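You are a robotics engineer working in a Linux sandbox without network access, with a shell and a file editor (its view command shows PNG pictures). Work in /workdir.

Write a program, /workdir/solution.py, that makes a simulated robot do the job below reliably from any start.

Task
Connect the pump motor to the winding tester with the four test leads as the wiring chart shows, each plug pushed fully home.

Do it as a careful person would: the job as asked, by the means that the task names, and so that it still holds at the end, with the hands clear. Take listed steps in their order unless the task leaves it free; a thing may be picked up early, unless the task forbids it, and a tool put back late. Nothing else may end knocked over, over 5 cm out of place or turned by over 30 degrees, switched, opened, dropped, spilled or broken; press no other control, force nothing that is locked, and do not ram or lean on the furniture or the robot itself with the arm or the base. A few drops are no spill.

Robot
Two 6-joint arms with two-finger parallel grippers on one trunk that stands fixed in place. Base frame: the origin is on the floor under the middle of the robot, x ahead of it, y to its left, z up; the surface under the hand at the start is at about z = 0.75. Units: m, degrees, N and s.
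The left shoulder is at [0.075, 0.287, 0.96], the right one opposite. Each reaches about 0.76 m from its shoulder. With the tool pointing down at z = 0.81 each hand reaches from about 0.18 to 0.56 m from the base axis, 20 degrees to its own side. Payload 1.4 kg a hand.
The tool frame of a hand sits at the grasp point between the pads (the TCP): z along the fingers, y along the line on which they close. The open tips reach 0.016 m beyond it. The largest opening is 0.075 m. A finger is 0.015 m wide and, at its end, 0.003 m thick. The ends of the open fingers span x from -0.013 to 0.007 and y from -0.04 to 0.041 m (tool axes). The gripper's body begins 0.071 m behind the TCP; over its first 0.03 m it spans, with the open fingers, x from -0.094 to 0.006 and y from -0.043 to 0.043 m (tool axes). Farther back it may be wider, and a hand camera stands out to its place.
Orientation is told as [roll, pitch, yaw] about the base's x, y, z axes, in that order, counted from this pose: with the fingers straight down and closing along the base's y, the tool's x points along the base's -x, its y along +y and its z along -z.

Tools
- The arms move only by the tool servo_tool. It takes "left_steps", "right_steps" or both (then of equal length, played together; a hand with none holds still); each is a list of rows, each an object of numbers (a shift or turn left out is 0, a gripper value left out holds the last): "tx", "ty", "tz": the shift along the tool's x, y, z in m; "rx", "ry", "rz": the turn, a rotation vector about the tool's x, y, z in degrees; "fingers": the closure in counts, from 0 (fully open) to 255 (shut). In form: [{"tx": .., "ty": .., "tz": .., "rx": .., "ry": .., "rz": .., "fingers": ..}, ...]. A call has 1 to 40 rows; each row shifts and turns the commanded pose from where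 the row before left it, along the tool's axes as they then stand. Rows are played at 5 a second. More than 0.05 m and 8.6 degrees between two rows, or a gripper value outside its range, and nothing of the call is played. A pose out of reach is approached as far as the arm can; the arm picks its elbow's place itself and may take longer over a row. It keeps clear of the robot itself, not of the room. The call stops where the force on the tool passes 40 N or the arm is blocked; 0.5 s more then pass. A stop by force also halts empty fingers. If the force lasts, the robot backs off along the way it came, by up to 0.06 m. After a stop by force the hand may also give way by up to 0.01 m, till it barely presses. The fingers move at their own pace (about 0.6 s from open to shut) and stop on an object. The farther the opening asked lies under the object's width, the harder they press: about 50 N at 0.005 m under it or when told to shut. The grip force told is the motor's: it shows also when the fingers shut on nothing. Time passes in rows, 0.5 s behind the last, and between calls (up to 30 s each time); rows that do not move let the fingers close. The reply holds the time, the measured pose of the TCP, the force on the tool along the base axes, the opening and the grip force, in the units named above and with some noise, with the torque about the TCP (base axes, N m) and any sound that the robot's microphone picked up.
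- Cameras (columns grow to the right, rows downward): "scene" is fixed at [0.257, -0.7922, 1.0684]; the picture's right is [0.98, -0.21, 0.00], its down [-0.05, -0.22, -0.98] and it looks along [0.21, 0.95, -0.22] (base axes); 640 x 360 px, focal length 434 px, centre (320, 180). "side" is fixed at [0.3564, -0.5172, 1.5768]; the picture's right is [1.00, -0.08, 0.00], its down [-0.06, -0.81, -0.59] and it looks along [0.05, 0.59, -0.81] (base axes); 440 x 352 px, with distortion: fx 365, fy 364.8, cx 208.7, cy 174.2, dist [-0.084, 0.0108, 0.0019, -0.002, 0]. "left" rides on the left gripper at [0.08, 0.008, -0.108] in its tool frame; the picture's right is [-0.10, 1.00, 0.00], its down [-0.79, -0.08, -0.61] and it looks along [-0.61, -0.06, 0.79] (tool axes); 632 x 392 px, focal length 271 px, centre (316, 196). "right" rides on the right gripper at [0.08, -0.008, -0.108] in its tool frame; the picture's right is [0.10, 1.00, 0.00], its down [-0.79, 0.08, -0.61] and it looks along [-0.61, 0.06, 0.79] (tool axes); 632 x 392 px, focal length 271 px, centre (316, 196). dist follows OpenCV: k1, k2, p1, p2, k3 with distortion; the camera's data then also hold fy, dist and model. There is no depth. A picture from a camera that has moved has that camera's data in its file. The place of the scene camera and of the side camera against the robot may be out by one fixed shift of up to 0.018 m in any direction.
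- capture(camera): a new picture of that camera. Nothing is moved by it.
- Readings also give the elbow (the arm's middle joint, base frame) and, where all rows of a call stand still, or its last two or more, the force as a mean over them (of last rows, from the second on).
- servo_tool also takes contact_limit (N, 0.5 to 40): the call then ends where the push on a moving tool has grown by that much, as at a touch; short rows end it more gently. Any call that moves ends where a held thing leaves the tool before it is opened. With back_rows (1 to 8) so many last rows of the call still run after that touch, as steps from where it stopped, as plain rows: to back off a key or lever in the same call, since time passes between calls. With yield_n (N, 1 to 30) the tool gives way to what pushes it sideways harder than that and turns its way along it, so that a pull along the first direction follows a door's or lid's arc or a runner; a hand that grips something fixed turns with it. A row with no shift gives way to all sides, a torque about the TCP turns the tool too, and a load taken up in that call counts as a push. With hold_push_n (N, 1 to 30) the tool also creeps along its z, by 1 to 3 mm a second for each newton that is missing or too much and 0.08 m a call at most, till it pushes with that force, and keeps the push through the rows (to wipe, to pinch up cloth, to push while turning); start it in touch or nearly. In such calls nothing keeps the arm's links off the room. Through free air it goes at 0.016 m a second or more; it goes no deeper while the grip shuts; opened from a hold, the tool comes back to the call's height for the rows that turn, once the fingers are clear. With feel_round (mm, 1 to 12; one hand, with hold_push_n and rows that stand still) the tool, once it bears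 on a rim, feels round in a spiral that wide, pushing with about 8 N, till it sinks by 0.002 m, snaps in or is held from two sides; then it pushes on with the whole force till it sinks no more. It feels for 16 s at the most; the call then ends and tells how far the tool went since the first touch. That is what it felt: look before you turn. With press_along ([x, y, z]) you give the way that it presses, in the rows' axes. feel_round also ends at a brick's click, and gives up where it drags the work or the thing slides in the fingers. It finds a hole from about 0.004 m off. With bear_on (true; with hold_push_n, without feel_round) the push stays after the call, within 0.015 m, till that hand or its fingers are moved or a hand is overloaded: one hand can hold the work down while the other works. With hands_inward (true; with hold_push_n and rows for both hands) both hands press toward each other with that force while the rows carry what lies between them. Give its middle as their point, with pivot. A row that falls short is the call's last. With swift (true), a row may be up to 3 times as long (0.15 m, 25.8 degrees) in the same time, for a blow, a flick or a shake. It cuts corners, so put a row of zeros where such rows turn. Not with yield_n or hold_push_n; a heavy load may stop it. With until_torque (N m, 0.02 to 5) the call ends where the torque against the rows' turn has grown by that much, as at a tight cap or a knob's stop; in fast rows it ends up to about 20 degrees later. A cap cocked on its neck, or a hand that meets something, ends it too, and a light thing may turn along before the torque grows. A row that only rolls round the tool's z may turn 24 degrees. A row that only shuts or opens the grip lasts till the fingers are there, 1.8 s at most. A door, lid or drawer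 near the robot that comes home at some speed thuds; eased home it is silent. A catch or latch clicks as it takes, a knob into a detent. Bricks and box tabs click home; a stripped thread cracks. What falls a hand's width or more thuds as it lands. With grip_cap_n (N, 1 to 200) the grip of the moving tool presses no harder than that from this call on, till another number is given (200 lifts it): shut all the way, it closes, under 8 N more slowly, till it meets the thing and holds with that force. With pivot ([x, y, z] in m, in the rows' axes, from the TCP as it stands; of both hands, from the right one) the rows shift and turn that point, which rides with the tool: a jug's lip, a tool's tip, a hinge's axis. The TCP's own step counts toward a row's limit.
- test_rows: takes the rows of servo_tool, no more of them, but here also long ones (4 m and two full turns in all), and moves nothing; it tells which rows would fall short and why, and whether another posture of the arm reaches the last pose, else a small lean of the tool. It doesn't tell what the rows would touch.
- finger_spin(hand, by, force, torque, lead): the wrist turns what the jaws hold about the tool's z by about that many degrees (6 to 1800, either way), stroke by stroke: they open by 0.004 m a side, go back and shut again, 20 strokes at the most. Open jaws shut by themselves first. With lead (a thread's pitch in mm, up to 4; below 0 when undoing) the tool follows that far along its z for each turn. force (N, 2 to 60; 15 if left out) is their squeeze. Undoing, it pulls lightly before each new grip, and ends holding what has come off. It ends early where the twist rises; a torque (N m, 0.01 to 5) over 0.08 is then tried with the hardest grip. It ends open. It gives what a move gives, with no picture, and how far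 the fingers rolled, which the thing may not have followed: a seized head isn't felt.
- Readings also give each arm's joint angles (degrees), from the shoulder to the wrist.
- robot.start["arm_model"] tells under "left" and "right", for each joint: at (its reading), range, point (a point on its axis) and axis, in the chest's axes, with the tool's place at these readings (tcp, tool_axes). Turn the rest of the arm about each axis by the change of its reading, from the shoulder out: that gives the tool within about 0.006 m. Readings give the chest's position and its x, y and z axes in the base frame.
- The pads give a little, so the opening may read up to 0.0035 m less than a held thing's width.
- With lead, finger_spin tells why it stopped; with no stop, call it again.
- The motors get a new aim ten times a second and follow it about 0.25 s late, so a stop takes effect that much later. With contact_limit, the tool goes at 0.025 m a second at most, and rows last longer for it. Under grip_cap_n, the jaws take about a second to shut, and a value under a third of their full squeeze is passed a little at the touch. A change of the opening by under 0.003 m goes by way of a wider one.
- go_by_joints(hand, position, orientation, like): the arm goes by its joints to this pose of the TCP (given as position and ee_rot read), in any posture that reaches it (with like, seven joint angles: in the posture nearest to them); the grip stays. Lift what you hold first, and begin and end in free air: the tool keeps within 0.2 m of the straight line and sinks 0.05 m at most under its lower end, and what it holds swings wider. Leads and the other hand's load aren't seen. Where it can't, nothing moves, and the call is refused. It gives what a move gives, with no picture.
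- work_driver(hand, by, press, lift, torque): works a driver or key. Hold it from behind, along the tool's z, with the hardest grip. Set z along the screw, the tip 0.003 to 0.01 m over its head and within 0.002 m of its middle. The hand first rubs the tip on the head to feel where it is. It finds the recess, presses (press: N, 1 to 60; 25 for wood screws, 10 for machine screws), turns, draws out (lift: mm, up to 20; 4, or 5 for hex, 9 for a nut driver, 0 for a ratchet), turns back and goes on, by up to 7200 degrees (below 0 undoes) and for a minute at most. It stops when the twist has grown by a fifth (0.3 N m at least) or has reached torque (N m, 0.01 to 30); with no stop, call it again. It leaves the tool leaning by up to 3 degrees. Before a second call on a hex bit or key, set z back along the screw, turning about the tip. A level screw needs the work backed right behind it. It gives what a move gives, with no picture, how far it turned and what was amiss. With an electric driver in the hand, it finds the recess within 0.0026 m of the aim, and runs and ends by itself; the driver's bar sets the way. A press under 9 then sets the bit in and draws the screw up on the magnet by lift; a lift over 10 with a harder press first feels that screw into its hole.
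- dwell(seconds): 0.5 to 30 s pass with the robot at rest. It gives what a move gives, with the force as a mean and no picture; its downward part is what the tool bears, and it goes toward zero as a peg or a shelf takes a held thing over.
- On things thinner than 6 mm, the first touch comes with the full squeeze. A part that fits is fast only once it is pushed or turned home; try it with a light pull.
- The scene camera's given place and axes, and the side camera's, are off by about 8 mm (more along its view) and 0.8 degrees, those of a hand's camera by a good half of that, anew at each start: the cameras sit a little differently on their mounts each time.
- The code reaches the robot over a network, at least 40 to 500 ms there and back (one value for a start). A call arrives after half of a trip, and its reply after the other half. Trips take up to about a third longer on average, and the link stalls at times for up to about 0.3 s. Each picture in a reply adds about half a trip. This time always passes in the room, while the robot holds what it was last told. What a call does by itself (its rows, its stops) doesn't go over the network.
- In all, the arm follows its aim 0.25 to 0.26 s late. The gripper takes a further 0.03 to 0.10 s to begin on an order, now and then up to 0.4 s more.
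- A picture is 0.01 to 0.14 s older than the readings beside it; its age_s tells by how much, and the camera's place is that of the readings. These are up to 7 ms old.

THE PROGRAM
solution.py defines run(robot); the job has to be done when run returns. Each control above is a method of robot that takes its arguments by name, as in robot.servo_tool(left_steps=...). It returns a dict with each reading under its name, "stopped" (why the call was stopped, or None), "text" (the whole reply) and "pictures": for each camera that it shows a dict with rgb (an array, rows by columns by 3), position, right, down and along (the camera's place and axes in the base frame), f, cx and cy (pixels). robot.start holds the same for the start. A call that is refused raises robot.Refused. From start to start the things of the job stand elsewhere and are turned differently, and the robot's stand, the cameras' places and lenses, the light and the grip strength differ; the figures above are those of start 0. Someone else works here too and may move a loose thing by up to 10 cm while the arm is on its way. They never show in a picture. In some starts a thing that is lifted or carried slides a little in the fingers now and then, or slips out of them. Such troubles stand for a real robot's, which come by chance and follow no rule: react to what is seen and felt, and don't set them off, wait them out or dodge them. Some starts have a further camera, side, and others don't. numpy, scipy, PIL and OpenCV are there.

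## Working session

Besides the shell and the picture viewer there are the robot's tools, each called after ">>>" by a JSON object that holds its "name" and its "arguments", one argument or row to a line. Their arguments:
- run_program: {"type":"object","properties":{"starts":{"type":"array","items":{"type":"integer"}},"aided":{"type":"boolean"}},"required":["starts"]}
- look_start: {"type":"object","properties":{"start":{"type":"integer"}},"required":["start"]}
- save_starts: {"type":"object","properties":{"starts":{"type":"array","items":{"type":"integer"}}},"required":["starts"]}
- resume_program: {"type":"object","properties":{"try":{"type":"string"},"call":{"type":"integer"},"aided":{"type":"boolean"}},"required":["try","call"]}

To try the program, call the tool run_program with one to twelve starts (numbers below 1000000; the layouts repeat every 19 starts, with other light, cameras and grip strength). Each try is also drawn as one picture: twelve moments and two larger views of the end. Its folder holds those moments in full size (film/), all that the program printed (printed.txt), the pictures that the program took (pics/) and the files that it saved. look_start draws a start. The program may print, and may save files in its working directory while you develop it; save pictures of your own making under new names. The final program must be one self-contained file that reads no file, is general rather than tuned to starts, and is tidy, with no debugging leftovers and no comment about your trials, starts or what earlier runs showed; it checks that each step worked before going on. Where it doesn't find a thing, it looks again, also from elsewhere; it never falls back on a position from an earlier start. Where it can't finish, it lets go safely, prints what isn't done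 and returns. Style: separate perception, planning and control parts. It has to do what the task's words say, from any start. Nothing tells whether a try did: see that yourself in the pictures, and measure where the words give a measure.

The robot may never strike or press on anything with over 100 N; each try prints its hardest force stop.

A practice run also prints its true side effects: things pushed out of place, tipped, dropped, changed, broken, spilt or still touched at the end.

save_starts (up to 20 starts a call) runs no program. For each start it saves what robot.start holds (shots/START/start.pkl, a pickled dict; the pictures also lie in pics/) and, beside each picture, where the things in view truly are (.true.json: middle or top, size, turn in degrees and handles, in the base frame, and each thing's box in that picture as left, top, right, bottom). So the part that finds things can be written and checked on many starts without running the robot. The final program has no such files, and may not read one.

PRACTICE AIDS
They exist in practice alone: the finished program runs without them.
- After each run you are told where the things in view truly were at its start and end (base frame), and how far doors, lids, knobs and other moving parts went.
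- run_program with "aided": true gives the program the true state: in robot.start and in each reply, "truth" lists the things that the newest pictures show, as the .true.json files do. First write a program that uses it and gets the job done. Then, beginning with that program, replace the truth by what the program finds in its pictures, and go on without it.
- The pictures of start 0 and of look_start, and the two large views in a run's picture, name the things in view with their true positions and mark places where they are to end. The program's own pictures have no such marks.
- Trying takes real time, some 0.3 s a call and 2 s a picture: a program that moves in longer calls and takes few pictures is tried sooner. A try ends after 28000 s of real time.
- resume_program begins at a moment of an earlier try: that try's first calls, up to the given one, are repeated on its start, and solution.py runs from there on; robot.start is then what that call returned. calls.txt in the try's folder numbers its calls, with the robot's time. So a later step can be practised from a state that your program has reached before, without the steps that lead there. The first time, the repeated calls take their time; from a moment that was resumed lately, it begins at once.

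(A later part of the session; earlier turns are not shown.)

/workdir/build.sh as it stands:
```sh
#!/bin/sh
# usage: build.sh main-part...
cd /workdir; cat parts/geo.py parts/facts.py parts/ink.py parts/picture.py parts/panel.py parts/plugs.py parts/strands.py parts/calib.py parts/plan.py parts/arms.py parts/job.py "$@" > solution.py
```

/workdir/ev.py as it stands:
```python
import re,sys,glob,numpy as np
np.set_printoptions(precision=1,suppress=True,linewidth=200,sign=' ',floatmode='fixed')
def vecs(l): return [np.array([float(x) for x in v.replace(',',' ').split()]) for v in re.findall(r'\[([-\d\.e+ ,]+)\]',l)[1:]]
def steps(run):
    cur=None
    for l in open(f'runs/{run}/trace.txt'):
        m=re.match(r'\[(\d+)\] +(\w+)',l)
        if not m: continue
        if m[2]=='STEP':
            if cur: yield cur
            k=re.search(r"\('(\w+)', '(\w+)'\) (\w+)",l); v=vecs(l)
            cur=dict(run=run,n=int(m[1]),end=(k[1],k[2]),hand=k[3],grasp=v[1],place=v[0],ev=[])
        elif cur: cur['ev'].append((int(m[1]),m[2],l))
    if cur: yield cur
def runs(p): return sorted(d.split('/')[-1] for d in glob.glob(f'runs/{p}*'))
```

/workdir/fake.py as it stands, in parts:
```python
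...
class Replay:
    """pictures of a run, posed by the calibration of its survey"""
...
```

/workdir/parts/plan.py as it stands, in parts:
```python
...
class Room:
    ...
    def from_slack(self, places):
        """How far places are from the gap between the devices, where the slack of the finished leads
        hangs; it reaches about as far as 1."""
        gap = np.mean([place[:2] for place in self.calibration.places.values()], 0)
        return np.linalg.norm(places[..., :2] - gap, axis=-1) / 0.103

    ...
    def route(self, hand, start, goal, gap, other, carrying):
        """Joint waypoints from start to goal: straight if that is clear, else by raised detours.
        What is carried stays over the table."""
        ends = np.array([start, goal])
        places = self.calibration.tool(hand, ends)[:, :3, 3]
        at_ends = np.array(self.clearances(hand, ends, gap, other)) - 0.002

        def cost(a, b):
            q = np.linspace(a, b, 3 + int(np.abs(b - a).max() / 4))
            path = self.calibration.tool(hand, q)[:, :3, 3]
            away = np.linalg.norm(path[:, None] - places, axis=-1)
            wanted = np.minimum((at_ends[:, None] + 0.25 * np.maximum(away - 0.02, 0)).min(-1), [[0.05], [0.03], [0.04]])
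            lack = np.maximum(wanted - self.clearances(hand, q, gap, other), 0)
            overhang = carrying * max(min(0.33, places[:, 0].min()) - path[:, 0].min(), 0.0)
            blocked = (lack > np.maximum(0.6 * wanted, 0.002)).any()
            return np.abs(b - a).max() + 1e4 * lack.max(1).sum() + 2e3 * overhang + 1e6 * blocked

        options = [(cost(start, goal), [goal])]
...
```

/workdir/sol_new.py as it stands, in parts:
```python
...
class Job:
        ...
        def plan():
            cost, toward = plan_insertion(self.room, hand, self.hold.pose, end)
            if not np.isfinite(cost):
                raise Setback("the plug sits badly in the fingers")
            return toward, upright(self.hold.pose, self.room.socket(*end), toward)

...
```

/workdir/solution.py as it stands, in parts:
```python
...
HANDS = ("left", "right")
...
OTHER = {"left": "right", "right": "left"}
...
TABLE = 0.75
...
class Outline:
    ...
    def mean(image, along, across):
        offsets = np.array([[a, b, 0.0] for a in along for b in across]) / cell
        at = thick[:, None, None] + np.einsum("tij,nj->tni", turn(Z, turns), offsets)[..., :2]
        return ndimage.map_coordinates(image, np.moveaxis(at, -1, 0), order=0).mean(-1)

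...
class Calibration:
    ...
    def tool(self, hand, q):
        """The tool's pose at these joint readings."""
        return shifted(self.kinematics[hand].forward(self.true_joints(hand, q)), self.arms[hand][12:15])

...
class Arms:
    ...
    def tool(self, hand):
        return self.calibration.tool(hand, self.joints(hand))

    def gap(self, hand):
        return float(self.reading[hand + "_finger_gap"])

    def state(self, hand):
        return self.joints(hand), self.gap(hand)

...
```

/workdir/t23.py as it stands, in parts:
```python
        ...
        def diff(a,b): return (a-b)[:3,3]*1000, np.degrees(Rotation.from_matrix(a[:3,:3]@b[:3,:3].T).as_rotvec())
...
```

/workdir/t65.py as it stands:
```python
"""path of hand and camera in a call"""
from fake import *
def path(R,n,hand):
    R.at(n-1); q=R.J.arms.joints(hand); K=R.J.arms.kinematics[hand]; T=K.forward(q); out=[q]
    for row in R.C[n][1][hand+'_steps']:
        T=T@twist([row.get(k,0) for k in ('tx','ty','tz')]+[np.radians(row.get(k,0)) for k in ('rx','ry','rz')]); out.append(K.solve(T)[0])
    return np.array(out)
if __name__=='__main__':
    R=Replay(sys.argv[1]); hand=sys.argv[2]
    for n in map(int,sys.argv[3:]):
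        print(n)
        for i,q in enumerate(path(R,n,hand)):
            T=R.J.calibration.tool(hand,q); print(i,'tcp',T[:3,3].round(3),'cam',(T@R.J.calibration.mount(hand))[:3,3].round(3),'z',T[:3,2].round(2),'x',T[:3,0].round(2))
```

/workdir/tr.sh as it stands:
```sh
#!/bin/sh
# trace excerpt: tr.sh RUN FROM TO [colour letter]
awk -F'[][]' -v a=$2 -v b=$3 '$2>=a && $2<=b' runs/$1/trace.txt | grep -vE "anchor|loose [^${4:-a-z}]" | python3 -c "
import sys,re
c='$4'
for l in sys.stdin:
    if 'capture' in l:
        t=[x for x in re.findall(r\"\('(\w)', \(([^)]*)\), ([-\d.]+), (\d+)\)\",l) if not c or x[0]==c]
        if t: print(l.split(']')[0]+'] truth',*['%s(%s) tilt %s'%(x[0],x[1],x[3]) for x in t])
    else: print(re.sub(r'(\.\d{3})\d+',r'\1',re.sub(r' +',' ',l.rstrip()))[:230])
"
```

```bash
cd /workdir; grep -l "pop" runs/01[2-7]*/trace.txt; grep -hE "pop|passed its limit" runs/01[2-7]*/trace.txt | cut -c1-260; grep -hoE "heard: [a-z ,]*" runs/01[2-7]*/trace.txt | sort | uniq -c; ls runs | wc -l
```

```text
runs/017_start131/trace.txt
[275]   servo ['left'] 3  t 401.9 [([0.549, 0.1925, 0.8268], [-0.7, -0.3, 3.1], 0.0137)] stopped in row 2 (left hand): the force on the tool passed its limit at 42 N (the readings are from  ['stops so far: 1, the hardest at 42 N']
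[315]   servo ['right'] 3  t 467.8 [([0.5346, 0.182, 0.8141], [-9.5, -6.9, 11.9], 0.0)] stopped in row 3 (right hand): the force on the tool passed its limit at 45 N (the readings are from ['stops so far: 3, the hardest at 45 N']
[47]   servo ['left'] 3  t 60.5 [([0.5428, 0.0273, 0.842], [-4.3, 2.1, 7.3], 0.0138)] stopped in row 3 (left hand): the force on the tool passed its limit at 41 N (the readings are from  ['stops so far: 1, the hardest at 41 N']
[82]   servo ['left'] 3  t 114.5 [([0.4897, 0.0771, 0.8254], [-11.1, 2.2, 13.4], 0.0137)] stopped in row 3 (left hand): the force on the tool passed its limit at 40 N (the readings are from  ['stops so far: 1, the hardest at 40 N']
[464]   servo ['left'] 3  t 746.3 [([0.5416, 0.1198, 0.8195], [-15.0, 2.7, 15.6], 0.0119)] stopped in row 3 (left hand): the force on the tool passed its limit at 41 N (the readings are from  ['stops so far: 1, the hardest at 41 N']
[401]   servo ['right'] 3  t 594.6 [([0.495, -0.2195, 0.8382], [-10.1, -1.3, 11.4], 0.0122)] stopped in row 3 (right hand): the force on the tool passed its limit at 40 N (the readings are from ['heard: snap', 'stops so far: 1, the hardest at 40 N']
[286]   servo ['left'] 3  t 400.0 [([0.5432, 0.2586, 0.8216], [-16.9, 1.0, 16.8], 0.0136)] stopped in row 3 (left hand): the force on the tool passed its limit at 40 N (the readings are from  ['heard: snap', 'stops so far: 1, the hardest at 40 N']
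[611]   servo ['left'] 3  t 916.1 [([0.4887, 0.0366, 0.8259], [-9.9, 2.5, 12.5], 0.0139)] stopped in row 3 (left hand): the force on the tool passed its limit at 40 N (the readings are from  ['stops so far: 1, the hardest at 40 N']
[631]   servo ['left'] 3  t 947.1 [([0.4863, 0.0368, 0.8234], [-10.2, -0.6, 11.0], 0.0125)] stopped in row 3 (left hand): the force on the tool passed its limit at 40 N (the readings are from  ['stops so far: 2, the hardest at 40 N']
[367]   servo ['left'] 20  t 600.2 [([0.4624, 0.1911, 0.9139], [-0.8, 1.3, 0.3], 0.0014)] stopped in row 14 (left hand): the force on the tool passed its limit at 47 N (the readings are from ['heard: pop', 'stops so far: 1, the hardest at 47 N']
      1 heard: pop
    273 heard: snap
      2 heard: thud
67
```

```bash
cd /workdir; ./tr.sh 017_start131 250 300 y | grep -vE "servo" | cut -c1-200; ./tr.sh 017_start131 528 590 y | grep -E "hover|STEP|truth" | cut -c1-200;  ./tr.sh 017_start160 404 420 g | grep -E "hover|STEP|truth|loose"; ./tr.sh 017_start138 515 530 g | grep -E "hover|STEP|truth|loose"
```

```text
[253] truth y(0.406, 0.006, 0.76) tilt 69
[254] loose yellow [ 0.406 -0.011 0.756] -56.620 1.476
[254] STEP 3.0 ('yellow', 'tester') right [ 0.406 -0.011 0.756] -56.620 [33. 0. 0.] False
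[257] hover [-2.893 2.878 0.143] 18.663
[257] SETBACK the plug has been moved
[261] loose yellow [ 0.406 -0.010 0.756] -54.226 1.494
[261] STEP 5.0 ('yellow', 'tester') right [ 0.406 -0.010 0.756] -54.226 [33. 0. 0.] False
[264] hover [-2.584 2.826 0.529] 16.292
[264] SETBACK the plug has been moved
[267] truth y(0.406, 0.006, 0.76) tilt 67
[268] loose yellow [ 0.406 -0.011 0.756] -57.108 1.576
[271] loose yellow [ 0.400 -0.009 0.756] -60.966 1.591
[271] loose yellow [ 0.589 -0.021 0.756] 137.647 1.467
[274] loose yellow [ 0.400 -0.009 0.756] -60.966 1.591
[274] loose yellow [ 0.589 -0.021 0.756] 137.647 1.467
[277] loose yellow [ 0.400 -0.009 0.756] -60.966 1.591
[277] loose yellow [ 0.589 -0.021 0.756] 137.647 1.467
[280] loose yellow [ 0.404 -0.008 0.756] -51.597 1.593
[280] loose yellow [ 0.589 -0.021 0.756] 137.647 1.467
[283] loose yellow [ 0.404 -0.008 0.756] -51.597 1.593
[283] loose yellow [ 0.585 -0.048 0.757 ] 123.64 1.553
[283] loose yellow [ 0.589 -0.021 0.756] 137.647 1.467
[283] FETCH 15.066 ('yellow', 'tester') right [0.392 0.000 0.764 ] [ 0.725 -0.433 -0.534] [-0.224 0.129 -0.965] 0.027
[289] fetching [-1.726 2.765 -0.105] 0.014
[291] truth y(0.406, 0.008, 0.809) tilt 66
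[294] laid 0.007
[299] truth y(0.405, -0.033, 0.759) tilt 77 y(0.552, 0.04, 0.808) tilt 0
[300] loose yellow [ 0.398 -0.051 0.756] -72.611 1.589
[300] STEP 0.326 ('yellow', 'tester') right [ 0.398 -0.051 0.756] -72.611 [33. 0. 8.] False
[531] truth y(0.439, 0.231, 0.759) tilt 71
[532] STEP 0.366 ('yellow', 'motor') left [0.436 0.230 0.756] 100.267 [33. 0. -8.] False
[535] hover [-1.088 2.828 0.715] 15.489
[539] STEP 2.371 ('yellow', 'motor') left [0.435 0.231 0.756] 100.698 [33. 0. -8.] False
[542] hover [-0.698 1.065 0.885] 16.161
[561] STEP 3.539 ('yellow', 'motor') left [0.441 0.178 0.756] -86.310 [33. 0. 0.] False
[564] hover [-4.503 51.164 0.843] 172.658
[583] STEP 7.039 ('yellow', 'motor') left [0.441 0.177 0.756 ] -84.814 [33. 0. 0.] False
[586] hover [-5.481 52.644 0.966] 172.089
[406] truth g(0.391, -0.216, 0.76) tilt 69 g(0.509, -0.26, 0.816) tilt 0
[407] loose green [ 0.570 -0.324 0.756] 127.084 1.387
[407] loose green [ 0.401 -0.205 0.756] 69.538 1.364
[407] loose green [ 0.616 -0.389 0.756] -53.126 0.940
[407] STEP 3.047 ('green', 'motor') right [ 0.401 -0.205 0.756] 69.538 [33. 0. 0.] False
[410] hover [2.399 6.119 0.290] 19.052
[414] loose green [ 0.401 -0.205 0.756] 71.016 1.415
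[414] loose green [ 0.573 -0.327 0.756] 126.649 1.350
[414] STEP 5.047 ('green', 'motor') right [ 0.401 -0.205 0.756] 71.016 [33. 0. 0.] False
[417] hover [2.702 6.302 0.390] 20.896
[517] truth g(0.429, 0.013, 0.761) tilt 65
[518] loose green [0.437 0.014 0.756] 63.072 1.470
[518] STEP 3.649 ('green', 'motor') left [0.437 0.014 0.756] 63.072 [30. 0. -8.] False
[521] hover [ 1.290 -1.532 0.719] 25.294
[525] loose green [0.437 0.015 0.756] 62.262 1.542
[525] STEP 5.528 ('green', 'motor') left [0.437 0.015 0.756] 62.262 [33. 0. -8.] False
[528] truth g(0.429, 0.013, 0.761) tilt 64
[528] hover [ 1.722 -1.940 -0.020] 26.060
```

```bash
cd /workdir; rm -rf parts_old7; cp -r parts parts_old7; cp solution.py sol_017.py; python3 - <<'E'
s=open('parts/plan.py').read()
s=s.replace('''        """Joint waypoints from start to goal: straight if that is clear, else by raised detours.
        What is carried stays over the table."""''','''        """Joint waypoints from start to goal: straight if that is clear, else by raised detours. What is
        carried stays over the table, and the fingers keep out of the slack's loops, in which they could catch."""''')
s=s.replace('''            blocked = (lack > np.maximum(0.6 * wanted, 0.002)).any()
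            return np.abs(b - a).max() + 1e4 * lack.max(1).sum() + 2e3 * overhang + 1e6 * blocked
''','''            in_slack = (self.from_slack(path) < 1.5) & (path[:, 2] < TABLE + 0.135) & (len(self.plugged) > 1)
            wading = in_slack.mean() * np.linalg.norm(np.diff(path[:, :2], axis=0), axis=1).sum()
            blocked = (lack > np.maximum(0.6 * wanted, 0.002)).any()
            return np.abs(b - a).max() + 1e4 * lack.max(1).sum() + 2e3 * overhang + 700 * wading + 1e6 * blocked
''')
open('parts/plan.py','w').write(s)
E
./build.sh parts/debug.py
cat > t66.py <<'E'
"""replan the long moves of a run, print the changes"""
from fake import *
from t65 import path
R=Replay(sys.argv[1]); room=R.J.room; cal=R.J.calibration
homes=[(int(l[1:].split(']')[0]),eval(l.split('HOME ')[1])) for l in R.L if ' HOME ' in l]
def wade(hand,qs):
    P=np.vstack([cal.tool(hand,np.linspace(a,b,30))[:,:3,3] for a,b in zip(qs[:-1],qs[1:])])
    m=(room.from_slack(P)<1.5)&(P[:,2]<TABLE+0.135); d=np.linalg.norm(np.diff(P[:,:2],axis=0),axis=1)
    return round(1000*(d*m[1:]).sum()),P[:,2].max().round(2)
for n,(name,k,r) in enumerate(R.C):
    if name!='servo_tool' or not int(sys.argv[2])<=n<=int(sys.argv[3]): continue
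    hs=[h for h in HANDS if h+'_steps' in k]
    if len(hs)!=1 or len(k[hs[0]+'_steps'])<9: continue
    h=hs[0]; room.plugged={e for m,e in homes if m<n}
    q=path(R,n,h); w=wade(h,q)
    if w[0]<15: continue
    g=R.J.arms.gap(h); t=time.time()
    way=room.route(h,q[0],q[-1],g,R.J.arms.state(OTHER[h]),0.01<g<0.017)
    print(n,h,round(g,3),cal.tool(h,q[0])[:3,3].round(2),cal.tool(h,q[-1])[:3,3].round(2),w,'->',way and (wade(h,[q[0]]+way),len(way)),round(time.time()-t,1))
E
python3 t66.py 017_start131 100 500
```

```text
102 right 0.014 [0.41 0.   0.82] [ 0.48 -0.15  0.88] (169, np.float64(0.88)) -> ((169, np.float64(0.88)), 1) 0.0
103 left 0.075 [0.29 0.34 1.  ] [ 0.46 -0.03  0.88] (78, np.float64(1.0)) -> ((86, np.float64(1.0)), 2) 0.7
162 right 0.014 [ 0.48 -0.15  0.88] [ 0.34 -0.05  0.8 ] (117, np.float64(0.88)) -> ((115, np.float64(0.88)), 2) 0.7
179 left 0.012 [ 0.35 -0.    0.81] [ 0.48 -0.15  0.88] (159, np.float64(0.89)) -> ((160, np.float64(0.89)), 2) 0.6
213 left 0.014 [0.33 0.33 0.82] [0.48 0.03 0.87] (49, np.float64(0.89)) -> ((7, np.float64(1.05)), 2) 0.6
214 right 0.075 [ 0.29 -0.34  1.  ] [ 0.43 -0.11  0.85] (67, np.float64(1.0)) -> ((38, np.float64(1.0)), 2) 0.6
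234 right 0.002 [ 0.43 -0.11  0.85] [ 0.29 -0.34  1.  ] (68, np.float64(1.0)) -> ((2, np.float64(1.0)), 2) 0.6
235 left 0.024 [0.45 0.03 0.87] [0.29 0.34 1.  ] (39, np.float64(1.0)) -> ((1, np.float64(1.0)), 2) 0.6
258 right 0.03 [0.39 0.01 0.81] [ 0.29 -0.34  1.  ] (115, np.float64(1.0)) -> ((0, np.float64(1.0)), 2) 0.4
265 right 0.03 [0.39 0.01 0.8 ] [ 0.29 -0.34  1.  ] (118, np.float64(1.0)) -> ((0, np.float64(1.0)), 2) 0.4
285 right 0.075 [ 0.33 -0.52  0.97] [ 0.4  -0.    0.82] (34, np.float64(0.97)) -> ((21, np.float64(1.01)), 3) 0.5
309 right 0.012 [ 0.38 -0.03  0.82] [ 0.48 -0.23  0.88] (162, np.float64(0.93)) -> ((0, np.float64(0.88)), 2) 0.7
310 left 0.075 [0.29 0.34 1.  ] [ 0.46 -0.11  0.88] (34, np.float64(1.0)) -> ((16, np.float64(1.0)), 2) 0.7
344 right 0.014 [ 0.34 -0.22  0.81] [ 0.48 -0.19  0.88] (17, np.float64(0.88)) -> ((14, np.float64(0.88)), 2) 0.8
345 left 0.074 [0.29 0.34 1.  ] [ 0.42 -0.07  0.84] (30, np.float64(1.0)) -> ((31, np.float64(1.0)), 2) 0.6
367 left 0.001 [ 0.42 -0.07  0.84] [0.29 0.34 1.  ] (146, np.float64(1.0)) -> ((1, np.float64(1.0)), 2) 0.7
381 right 0.014 [ 0.31 -0.19  0.81] [0.48 0.14 0.87] (184, np.float64(0.88)) -> ((0, np.float64(0.96)), 2) 0.7
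444 right 0.074 [ 0.31 -0.13  0.97] [ 0.43 -0.11  0.8 ] (46, np.float64(0.97)) -> ((6, np.float64(0.97)), 2) 0.7
451 right 0.014 [ 0.43 -0.1   0.81] [0.48 0.11 0.87] (104, np.float64(0.91)) -> ((32, np.float64(0.98)), 2) 0.8
485 left 0.001 [0.46 0.15 0.85] [0.47 0.04 0.85] (26, np.float64(0.85)) -> ((27, np.float64(0.85)), 1) 0.0
487 left 0.001 [0.47 0.05 0.85] [0.47 0.12 0.85] (24, np.float64(0.85)) -> ((21, np.float64(0.85)), 1) 0.0
490 right 0.024 [ 0.29 -0.34  1.  ] [ 0.47 -0.15  0.86] (48, np.float64(1.0)) -> ((1, np.float64(1.0)), 2) 0.6
492 right 0.001 [ 0.47 -0.14  0.85] [ 0.29 -0.34  1.  ] (51, np.float64(1.0)) -> ((1, np.float64(1.0)), 2) 0.6
493 left 0.001 [0.29 0.34 1.  ] [0.48 0.03 0.87] (47, np.float64(1.0)) -> ((1, np.float64(1.0)), 2) 0.7
494 right 0.001 [ 0.29 -0.34  1.  ] [ 0.43 -0.11  0.85] (71, np.float64(1.0)) -> ((78, np.float64(1.0)), 1) 0.7
497 right 0.001 [ 0.43 -0.11  0.85] [ 0.29 -0.34  1.  ] (69, np.float64(1.0)) -> ((33, np.float64(1.0)), 2) 0.7
498 left 0.029 [0.47 0.02 0.87] [0.29 0.34 1.  ] (53, np.float64(1.0)) -> ((1, np.float64(1.0)), 2) 0.7
```

```bash
cd /workdir; python3 - <<'E'
s=open('parts/plan.py').read()
s=s.replace('''carried stays over the table, and the fingers keep out of the slack's loops, in which they could catch.''','''carried stays low over the table, and the fingers keep out of the slack, in whose loops they could catch.''')
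s=s.replace('''            overhang = carrying * max(min(0.33, places[:, 0].min()) - path[:, 0].min(), 0.0)
''','''            astray = max(min(0.33, places[:, 0].min()) - path[:, 0].min(), path[:, 2].max() - TABLE - 0.19, 0.0)
''').replace('2e3 * overhang','2e3 * carrying * astray')
open('parts/plan.py','w').write(s)
E
./build.sh parts/debug.py; python3 t66.py 017_start131 100 500 | grep " 0.01[234] "; python3 t66.py 017_start140 100 500
```

```text
102 right 0.014 [0.41 0.   0.82] [ 0.48 -0.15  0.88] (169, np.float64(0.88)) -> ((169, np.float64(0.88)), 1) 0.0
162 right 0.014 [ 0.48 -0.15  0.88] [ 0.34 -0.05  0.8 ] (117, np.float64(0.88)) -> ((115, np.float64(0.88)), 2) 0.6
179 left 0.012 [ 0.35 -0.    0.81] [ 0.48 -0.15  0.88] (159, np.float64(0.89)) -> ((160, np.float64(0.89)), 2) 0.6
213 left 0.014 [0.33 0.33 0.82] [0.48 0.03 0.87] (49, np.float64(0.89)) -> ((1, np.float64(0.92)), 3) 0.6
309 right 0.012 [ 0.38 -0.03  0.82] [ 0.48 -0.23  0.88] (162, np.float64(0.93)) -> ((0, np.float64(0.88)), 2) 0.7
344 right 0.014 [ 0.34 -0.22  0.81] [ 0.48 -0.19  0.88] (17, np.float64(0.88)) -> ((14, np.float64(0.88)), 2) 0.8
381 right 0.014 [ 0.31 -0.19  0.81] [0.48 0.14 0.87] (184, np.float64(0.88)) -> ((0, np.float64(0.92)), 3) 0.7
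451 right 0.014 [ 0.43 -0.1   0.81] [0.48 0.11 0.87] (104, np.float64(0.91)) -> ((20, np.float64(0.91)), 3) 0.8
107 left 0.025 [ 0.47 -0.04  0.88] [0.29 0.34 1.  ] (58, np.float64(1.0)) -> ((1, np.float64(1.0)), 2) 0.6
118 left 0.014 [0.39 0.17 0.81] [0.49 0.14 0.87] (51, np.float64(0.87)) -> ((52, np.float64(0.87)), 2) 0.7
119 right 0.075 [ 0.29 -0.34  1.  ] [0.46 0.02 0.88] (89, np.float64(1.0)) -> ((5, np.float64(1.0)), 2) 0.7
138 left 0.024 [0.46 0.14 0.87] [0.29 0.34 1.  ] (34, np.float64(1.0)) -> ((1, np.float64(1.0)), 2) 0.6
184 left 0.075 [0.29 0.34 1.  ] [0.43 0.04 0.84] (129, np.float64(1.0)) -> ((33, np.float64(1.0)), 2) 0.7
206 left 0.001 [0.43 0.04 0.84] [0.29 0.34 1.  ] (131, np.float64(1.0)) -> ((2, np.float64(1.0)), 2) 0.6
233 right 0.075 [ 0.29 -0.34  1.  ] [0.47 0.14 0.84] (178, np.float64(1.0)) -> ((38, np.float64(1.0)), 3) 0.6
290 right 0.001 [0.47 0.14 0.84] [ 0.29 -0.34  1.  ] (189, np.float64(1.0)) -> ((30, np.float64(1.0)), 2) 0.6
308 right 0.075 [ 0.29 -0.34  1.  ] [0.47 0.14 0.84] (180, np.float64(1.0)) -> ((38, np.float64(1.0)), 3) 0.6
363 right 0.002 [0.47 0.14 0.84] [ 0.29 -0.34  1.  ] (155, np.float64(1.0)) -> ((1, np.float64(1.0)), 3) 0.6
377 left 0.074 [0.29 0.34 1.  ] [ 0.43 -0.04  0.84] (210, np.float64(1.0)) -> ((9, np.float64(1.0)), 2) 0.7
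397 left 0.003 [ 0.43 -0.04  0.84] [0.29 0.34 1.  ] (220, np.float64(1.0)) -> ((2, np.float64(1.0)), 2) 0.7
414 left 0.075 [0.29 0.34 1.  ] [ 0.43 -0.04  0.84] (209, np.float64(1.0)) -> ((6, np.float64(1.0)), 2) 0.7
436 left 0.002 [ 0.43 -0.04  0.84] [0.29 0.34 1.  ] (221, np.float64(1.0)) -> ((2, np.float64(1.0)), 2) 0.7
441 right 0.074 [ 0.32 -0.13  0.97] [0.44 0.03 0.8 ] (62, np.float64(0.97)) -> ((64, np.float64(0.97)), 1) 0.6
447 right 0.014 [0.45 0.03 0.81] [0.36 0.04 0.8 ] (47, np.float64(0.81)) -> ((46, np.float64(0.81)), 1) 0.6
464 left 0.012 [0.37 0.03 0.82] [0.48 0.22 0.87] (91, np.float64(0.98)) -> ((0, np.float64(0.87)), 2) 0.8
465 right 0.075 [ 0.29 -0.34  1.  ] [0.42 0.1  0.84] (163, np.float64(1.0)) -> ((18, np.float64(1.0)), 2) 0.7
487 right 0.003 [0.42 0.1  0.84] [ 0.29 -0.34  1.  ] (196, np.float64(1.0)) -> ((1, np.float64(1.0)), 2) 0.7
```

```bash
cd /workdir; python3 t47.py 017 3 2>&1 | cut -c1-200 | head -90; cat t47.py
```

```text
124 ('red', 'tester') right [ 30.0 -10.0   0.0]
  118 M aim[-0.5 0.0] astray[0.6 1.2 4.1] tip[3.2 2.0 -0.4] hold[0.5 -1.0 -0.4] ag[99 89] [('0.561, -0.138, 0.829', '14')]
  129 M aim[-0.5 -0.2] astray[0.5 -0.3 3.1] tip[2.5 0.8 -0.5] hold[0.6 -1.0 -0.4] ag[99 91] [('0.56, -0.139, 0.829', '13')]
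  140 M aim[-1.0 0.0] astray[0.2 0.1 3.6] tip[-1.7 -0.7 -0.9] hold[0.6 -1.1 -0.4] ag[99 93] [('0.556, -0.14, 0.829', '13')]
  151 M aim[-1.5 -0.5] astray[0.2 -0.6 3.4] tip[1.6 -0.2 -0.4] hold[0.6 -1.1 -0.4] ag[99 91] [('0.559, -0.14, 0.829', '13')]
  162 M aim[-1.5 0.8] astray[0.9 -0.2 4.5] tip[1.3 2.3 -0.4] hold[0.6 -1.1 -0.3] ag[98 90] [('0.559, -0.137, 0.829', '13')]
131 ('red', 'tester') right [ 33.0   0.0   0.0]
  114 M aim[-0.5 0.0] astray[0.3 -0.0 2.0] tip[0.1 0.4 -0.7] hold[0.6 -3.6 1.0] ag[99 76] [('0.558, -0.14, 0.829', '12')]
  124 M aim[-1.0 0.2] astray[-0.1 0.2 5.3] tip[3.1 2.4 -1.0] hold[0.5 -3.7 1.1] ag[99 71] [('0.561, -0.137, 0.829', '13')]
  135 M aim[-0.8 -1.0] astray[-0.2 0.3 2.4] tip[2.4 0.6 -0.9] hold[0.5 -3.7 1.1] ag[99 72] [('0.56, -0.139, 0.829', '13')]
  145 M aim[0.5 0.8] astray[-0.1 0.2 4.7] tip[4.2 3.2 -0.9] hold[0.5 -3.8 1.1] ag[99 69] [('0.562, -0.137, 0.829', '13')]
  154 M aim[0.5 -0.8] astray[-0.2 0.2 3.3] tip[0.8 -0.7 -0.6] hold[0.5 -3.8 1.2] ag[99 77] [('0.559, -0.141, 0.829', '12')]
131 ('yellow', 'motor') left [ 33.0   0.0   0.0]
  645 M aim[-0.5 0.0] astray[0.2 -0.6 2.0] tip[0.7 -1.7 -1.4] hold[0.1 2.4 -1.0] ag[100  99] [('0.552, 0.038, 0.821', '17')]
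  656 M aim[-0.8 0.5] astray[0.2 -0.4 4.4] tip[0.4 -1.4 -1.4] hold[0.1 4.2 -1.1] ag[100  99] [('0.553, 0.038, 0.821', '18')]
  665 M aim[-0.2 1.0] astray[0.1 -0.1 3.9] tip[0.4 1.7 -1.3] hold[0.0 4.0 -1.5] ag[100  99] [('0.553, 0.041, 0.821', '17')]
  676 M aim[-1.8 0.0] astray[0.2 -0.0 4.3] tip[-0.4 -1.3 -1.6] hold[0.1 4.7 -1.2] ag[ 99 100] [('0.552, 0.038, 0.821', '18')]
  686 M aim[1.0 -0.2] astray[0.0 -0.2 3.4] tip[1.9 -0.5 -1.3] hold[-0.0 3.9 -1.5] ag[100  98] [('0.555, 0.039, 0.821', '17')]
138 ('green', 'tester') right [ 33.0   0.0   0.0]
  398 M aim[-0.5 0.0] astray[0.3 0.1 1.1] tip[3.5 1.4 -0.7] hold[-0.1 1.3 1.3] ag[99 92] [('0.562, -0.108, 0.829', '12')]
  409 M aim[-1.0 -0.2] astray[-0.3 0.7 2.9] tip[1.4 -0.8 -0.7] hold[-0.2 1.1 1.2] ag[99 91] [('0.559, -0.11, 0.829', '12')]
  418 M aim[-0.5 -1.0] astray[0.3 0.3 5.2] tip[1.1 0.8 -0.7] hold[-0.1 1.0 1.2] ag[99 88] [('0.559, -0.109, 0.829', '12')]
  428 M aim[0.2 1.0] astray[-0.1 0.0 4.5] tip[2.1 2.3 -0.5] hold[-0.1 1.2 1.3] ag[99 92] [('0.561, -0.107, 0.829', '11')]
  439 M aim[-1.5 -1.0] astray[-0.4 0.2 2.3] tip[1.5 -0.5 -0.8] hold[-0.3 1.6 1.1] ag[99 90] [('0.56, -0.11, 0.829', '11')]
140 ('blue', 'motor') left [ 30.0   0.0   0.0]
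  244 M aim[-0.5 0.0] astray[0.1 0.1 2.2] tip[2.4 -0.1 -1.0] hold[-0.8 4.8 -1.6] ag[99 92] [('0.556, 0.263, 0.822', '2')]
  254 M aim[-1.0 -0.5] astray[0.0 -0.2 4.4] tip[-2.0 -1.1 -3.1] hold[-1.1 5.9 -2.1] ag[98 95] [('0.552, 0.26, 0.815', '1')]
  265 M aim[-0.8 1.0] astray[-0.1 -0.3 3.6] tip[1.8 0.6 -0.5] hold[-0.9 5.1 -1.7] ag[99 89] [('0.555, 0.263, 0.822', '1')]
  274 M aim[0.5 -0.5] astray[0.0 0.3 4.2] tip[5.0 -1.4 -1.0] hold[-1.0 5.2 -2.0] ag[99 89] [('0.558, 0.261, 0.822', '2')]
  283 M aim[0.2 1.2] astray[-0.3 -0.2 4.4] tip[3.4 -0.4 -1.2] hold[-0.9 5.1 -2.0] ag[99 88] [('0.556, 0.262, 0.822', '2')]
140 ('blue', 'motor') left [ 33.0   0.0   0.0]
  321 M aim[-0.5 0.0] astray[0.3 0.5 2.1] tip[4.1 1.0 -0.2] hold[-0.9 3.4 -0.2] ag[100  92] [('0.557, 0.261, 0.822', '3')]
  332 M aim[-0.8 -0.5] astray[0.6 -0.7 3.7] tip[-1.0 -1.5 -2.8] hold[-0.9 2.9 -0.2] ag[100  96] [('0.552, 0.259, 0.82', '3')]
  343 M aim[-1.2 0.0] astray[0.0 0.2 4.2] tip[-0.6 -0.2 -2.3] hold[-0.8 3.1 -0.4] ag[100  93] [('0.552, 0.26, 0.82', '2')]
  354 C aim[0.5 0.0] astray[-1.0 0.6 2.7] tip[-2.2 -0.8 -6.7] hold[-0.9 3.4 -0.4] ag[99 97] [('0.551, 0.26, 0.814', '1')]
"""attempts at holes"""
from ev import *
for r in runs(sys.argv[1]):
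    for s in steps(r):
        E=s['ev']; L=[]
        for i,e in enumerate(E):
            if e[1] in('CAUGHT','MISSED'):
                back=E[:i][::-1]; g=lambda k,j=0:vecs([x for x in back if x[1]==k][j][2])
                rd=g('ready'); T=[x[2] for x in back if x[1]=='capture' and f"('{s['end'][0][0]}', (0.5" in x[2] or x[1]=='capture' and f"('{s['end'][0][0]}', (0.49" in x[2]]
                t=re.findall(r"\('%s', \((0.[45]\d*, [-\d.]+, 0.8\d*)\), [-\d.]+, (\d+)"%s['end'][0][0],T[0]) if T else ''
                L.append(f"   {e[0]} {e[1][0]} aim{rd[0]} astray{rd[1]} tip{vecs(e[2])[0]} hold{g('hold')[0]} ag{np.round(100*g('locate')[2][[1,3]]).astype(int)} {t}".replace('[ ','[').replace('  ',' '))
        if len(L)>int(sys.argv[2]): print(r[-3:],s['end'],s['hand'],s['grasp']); print('\n'.join(L))
```

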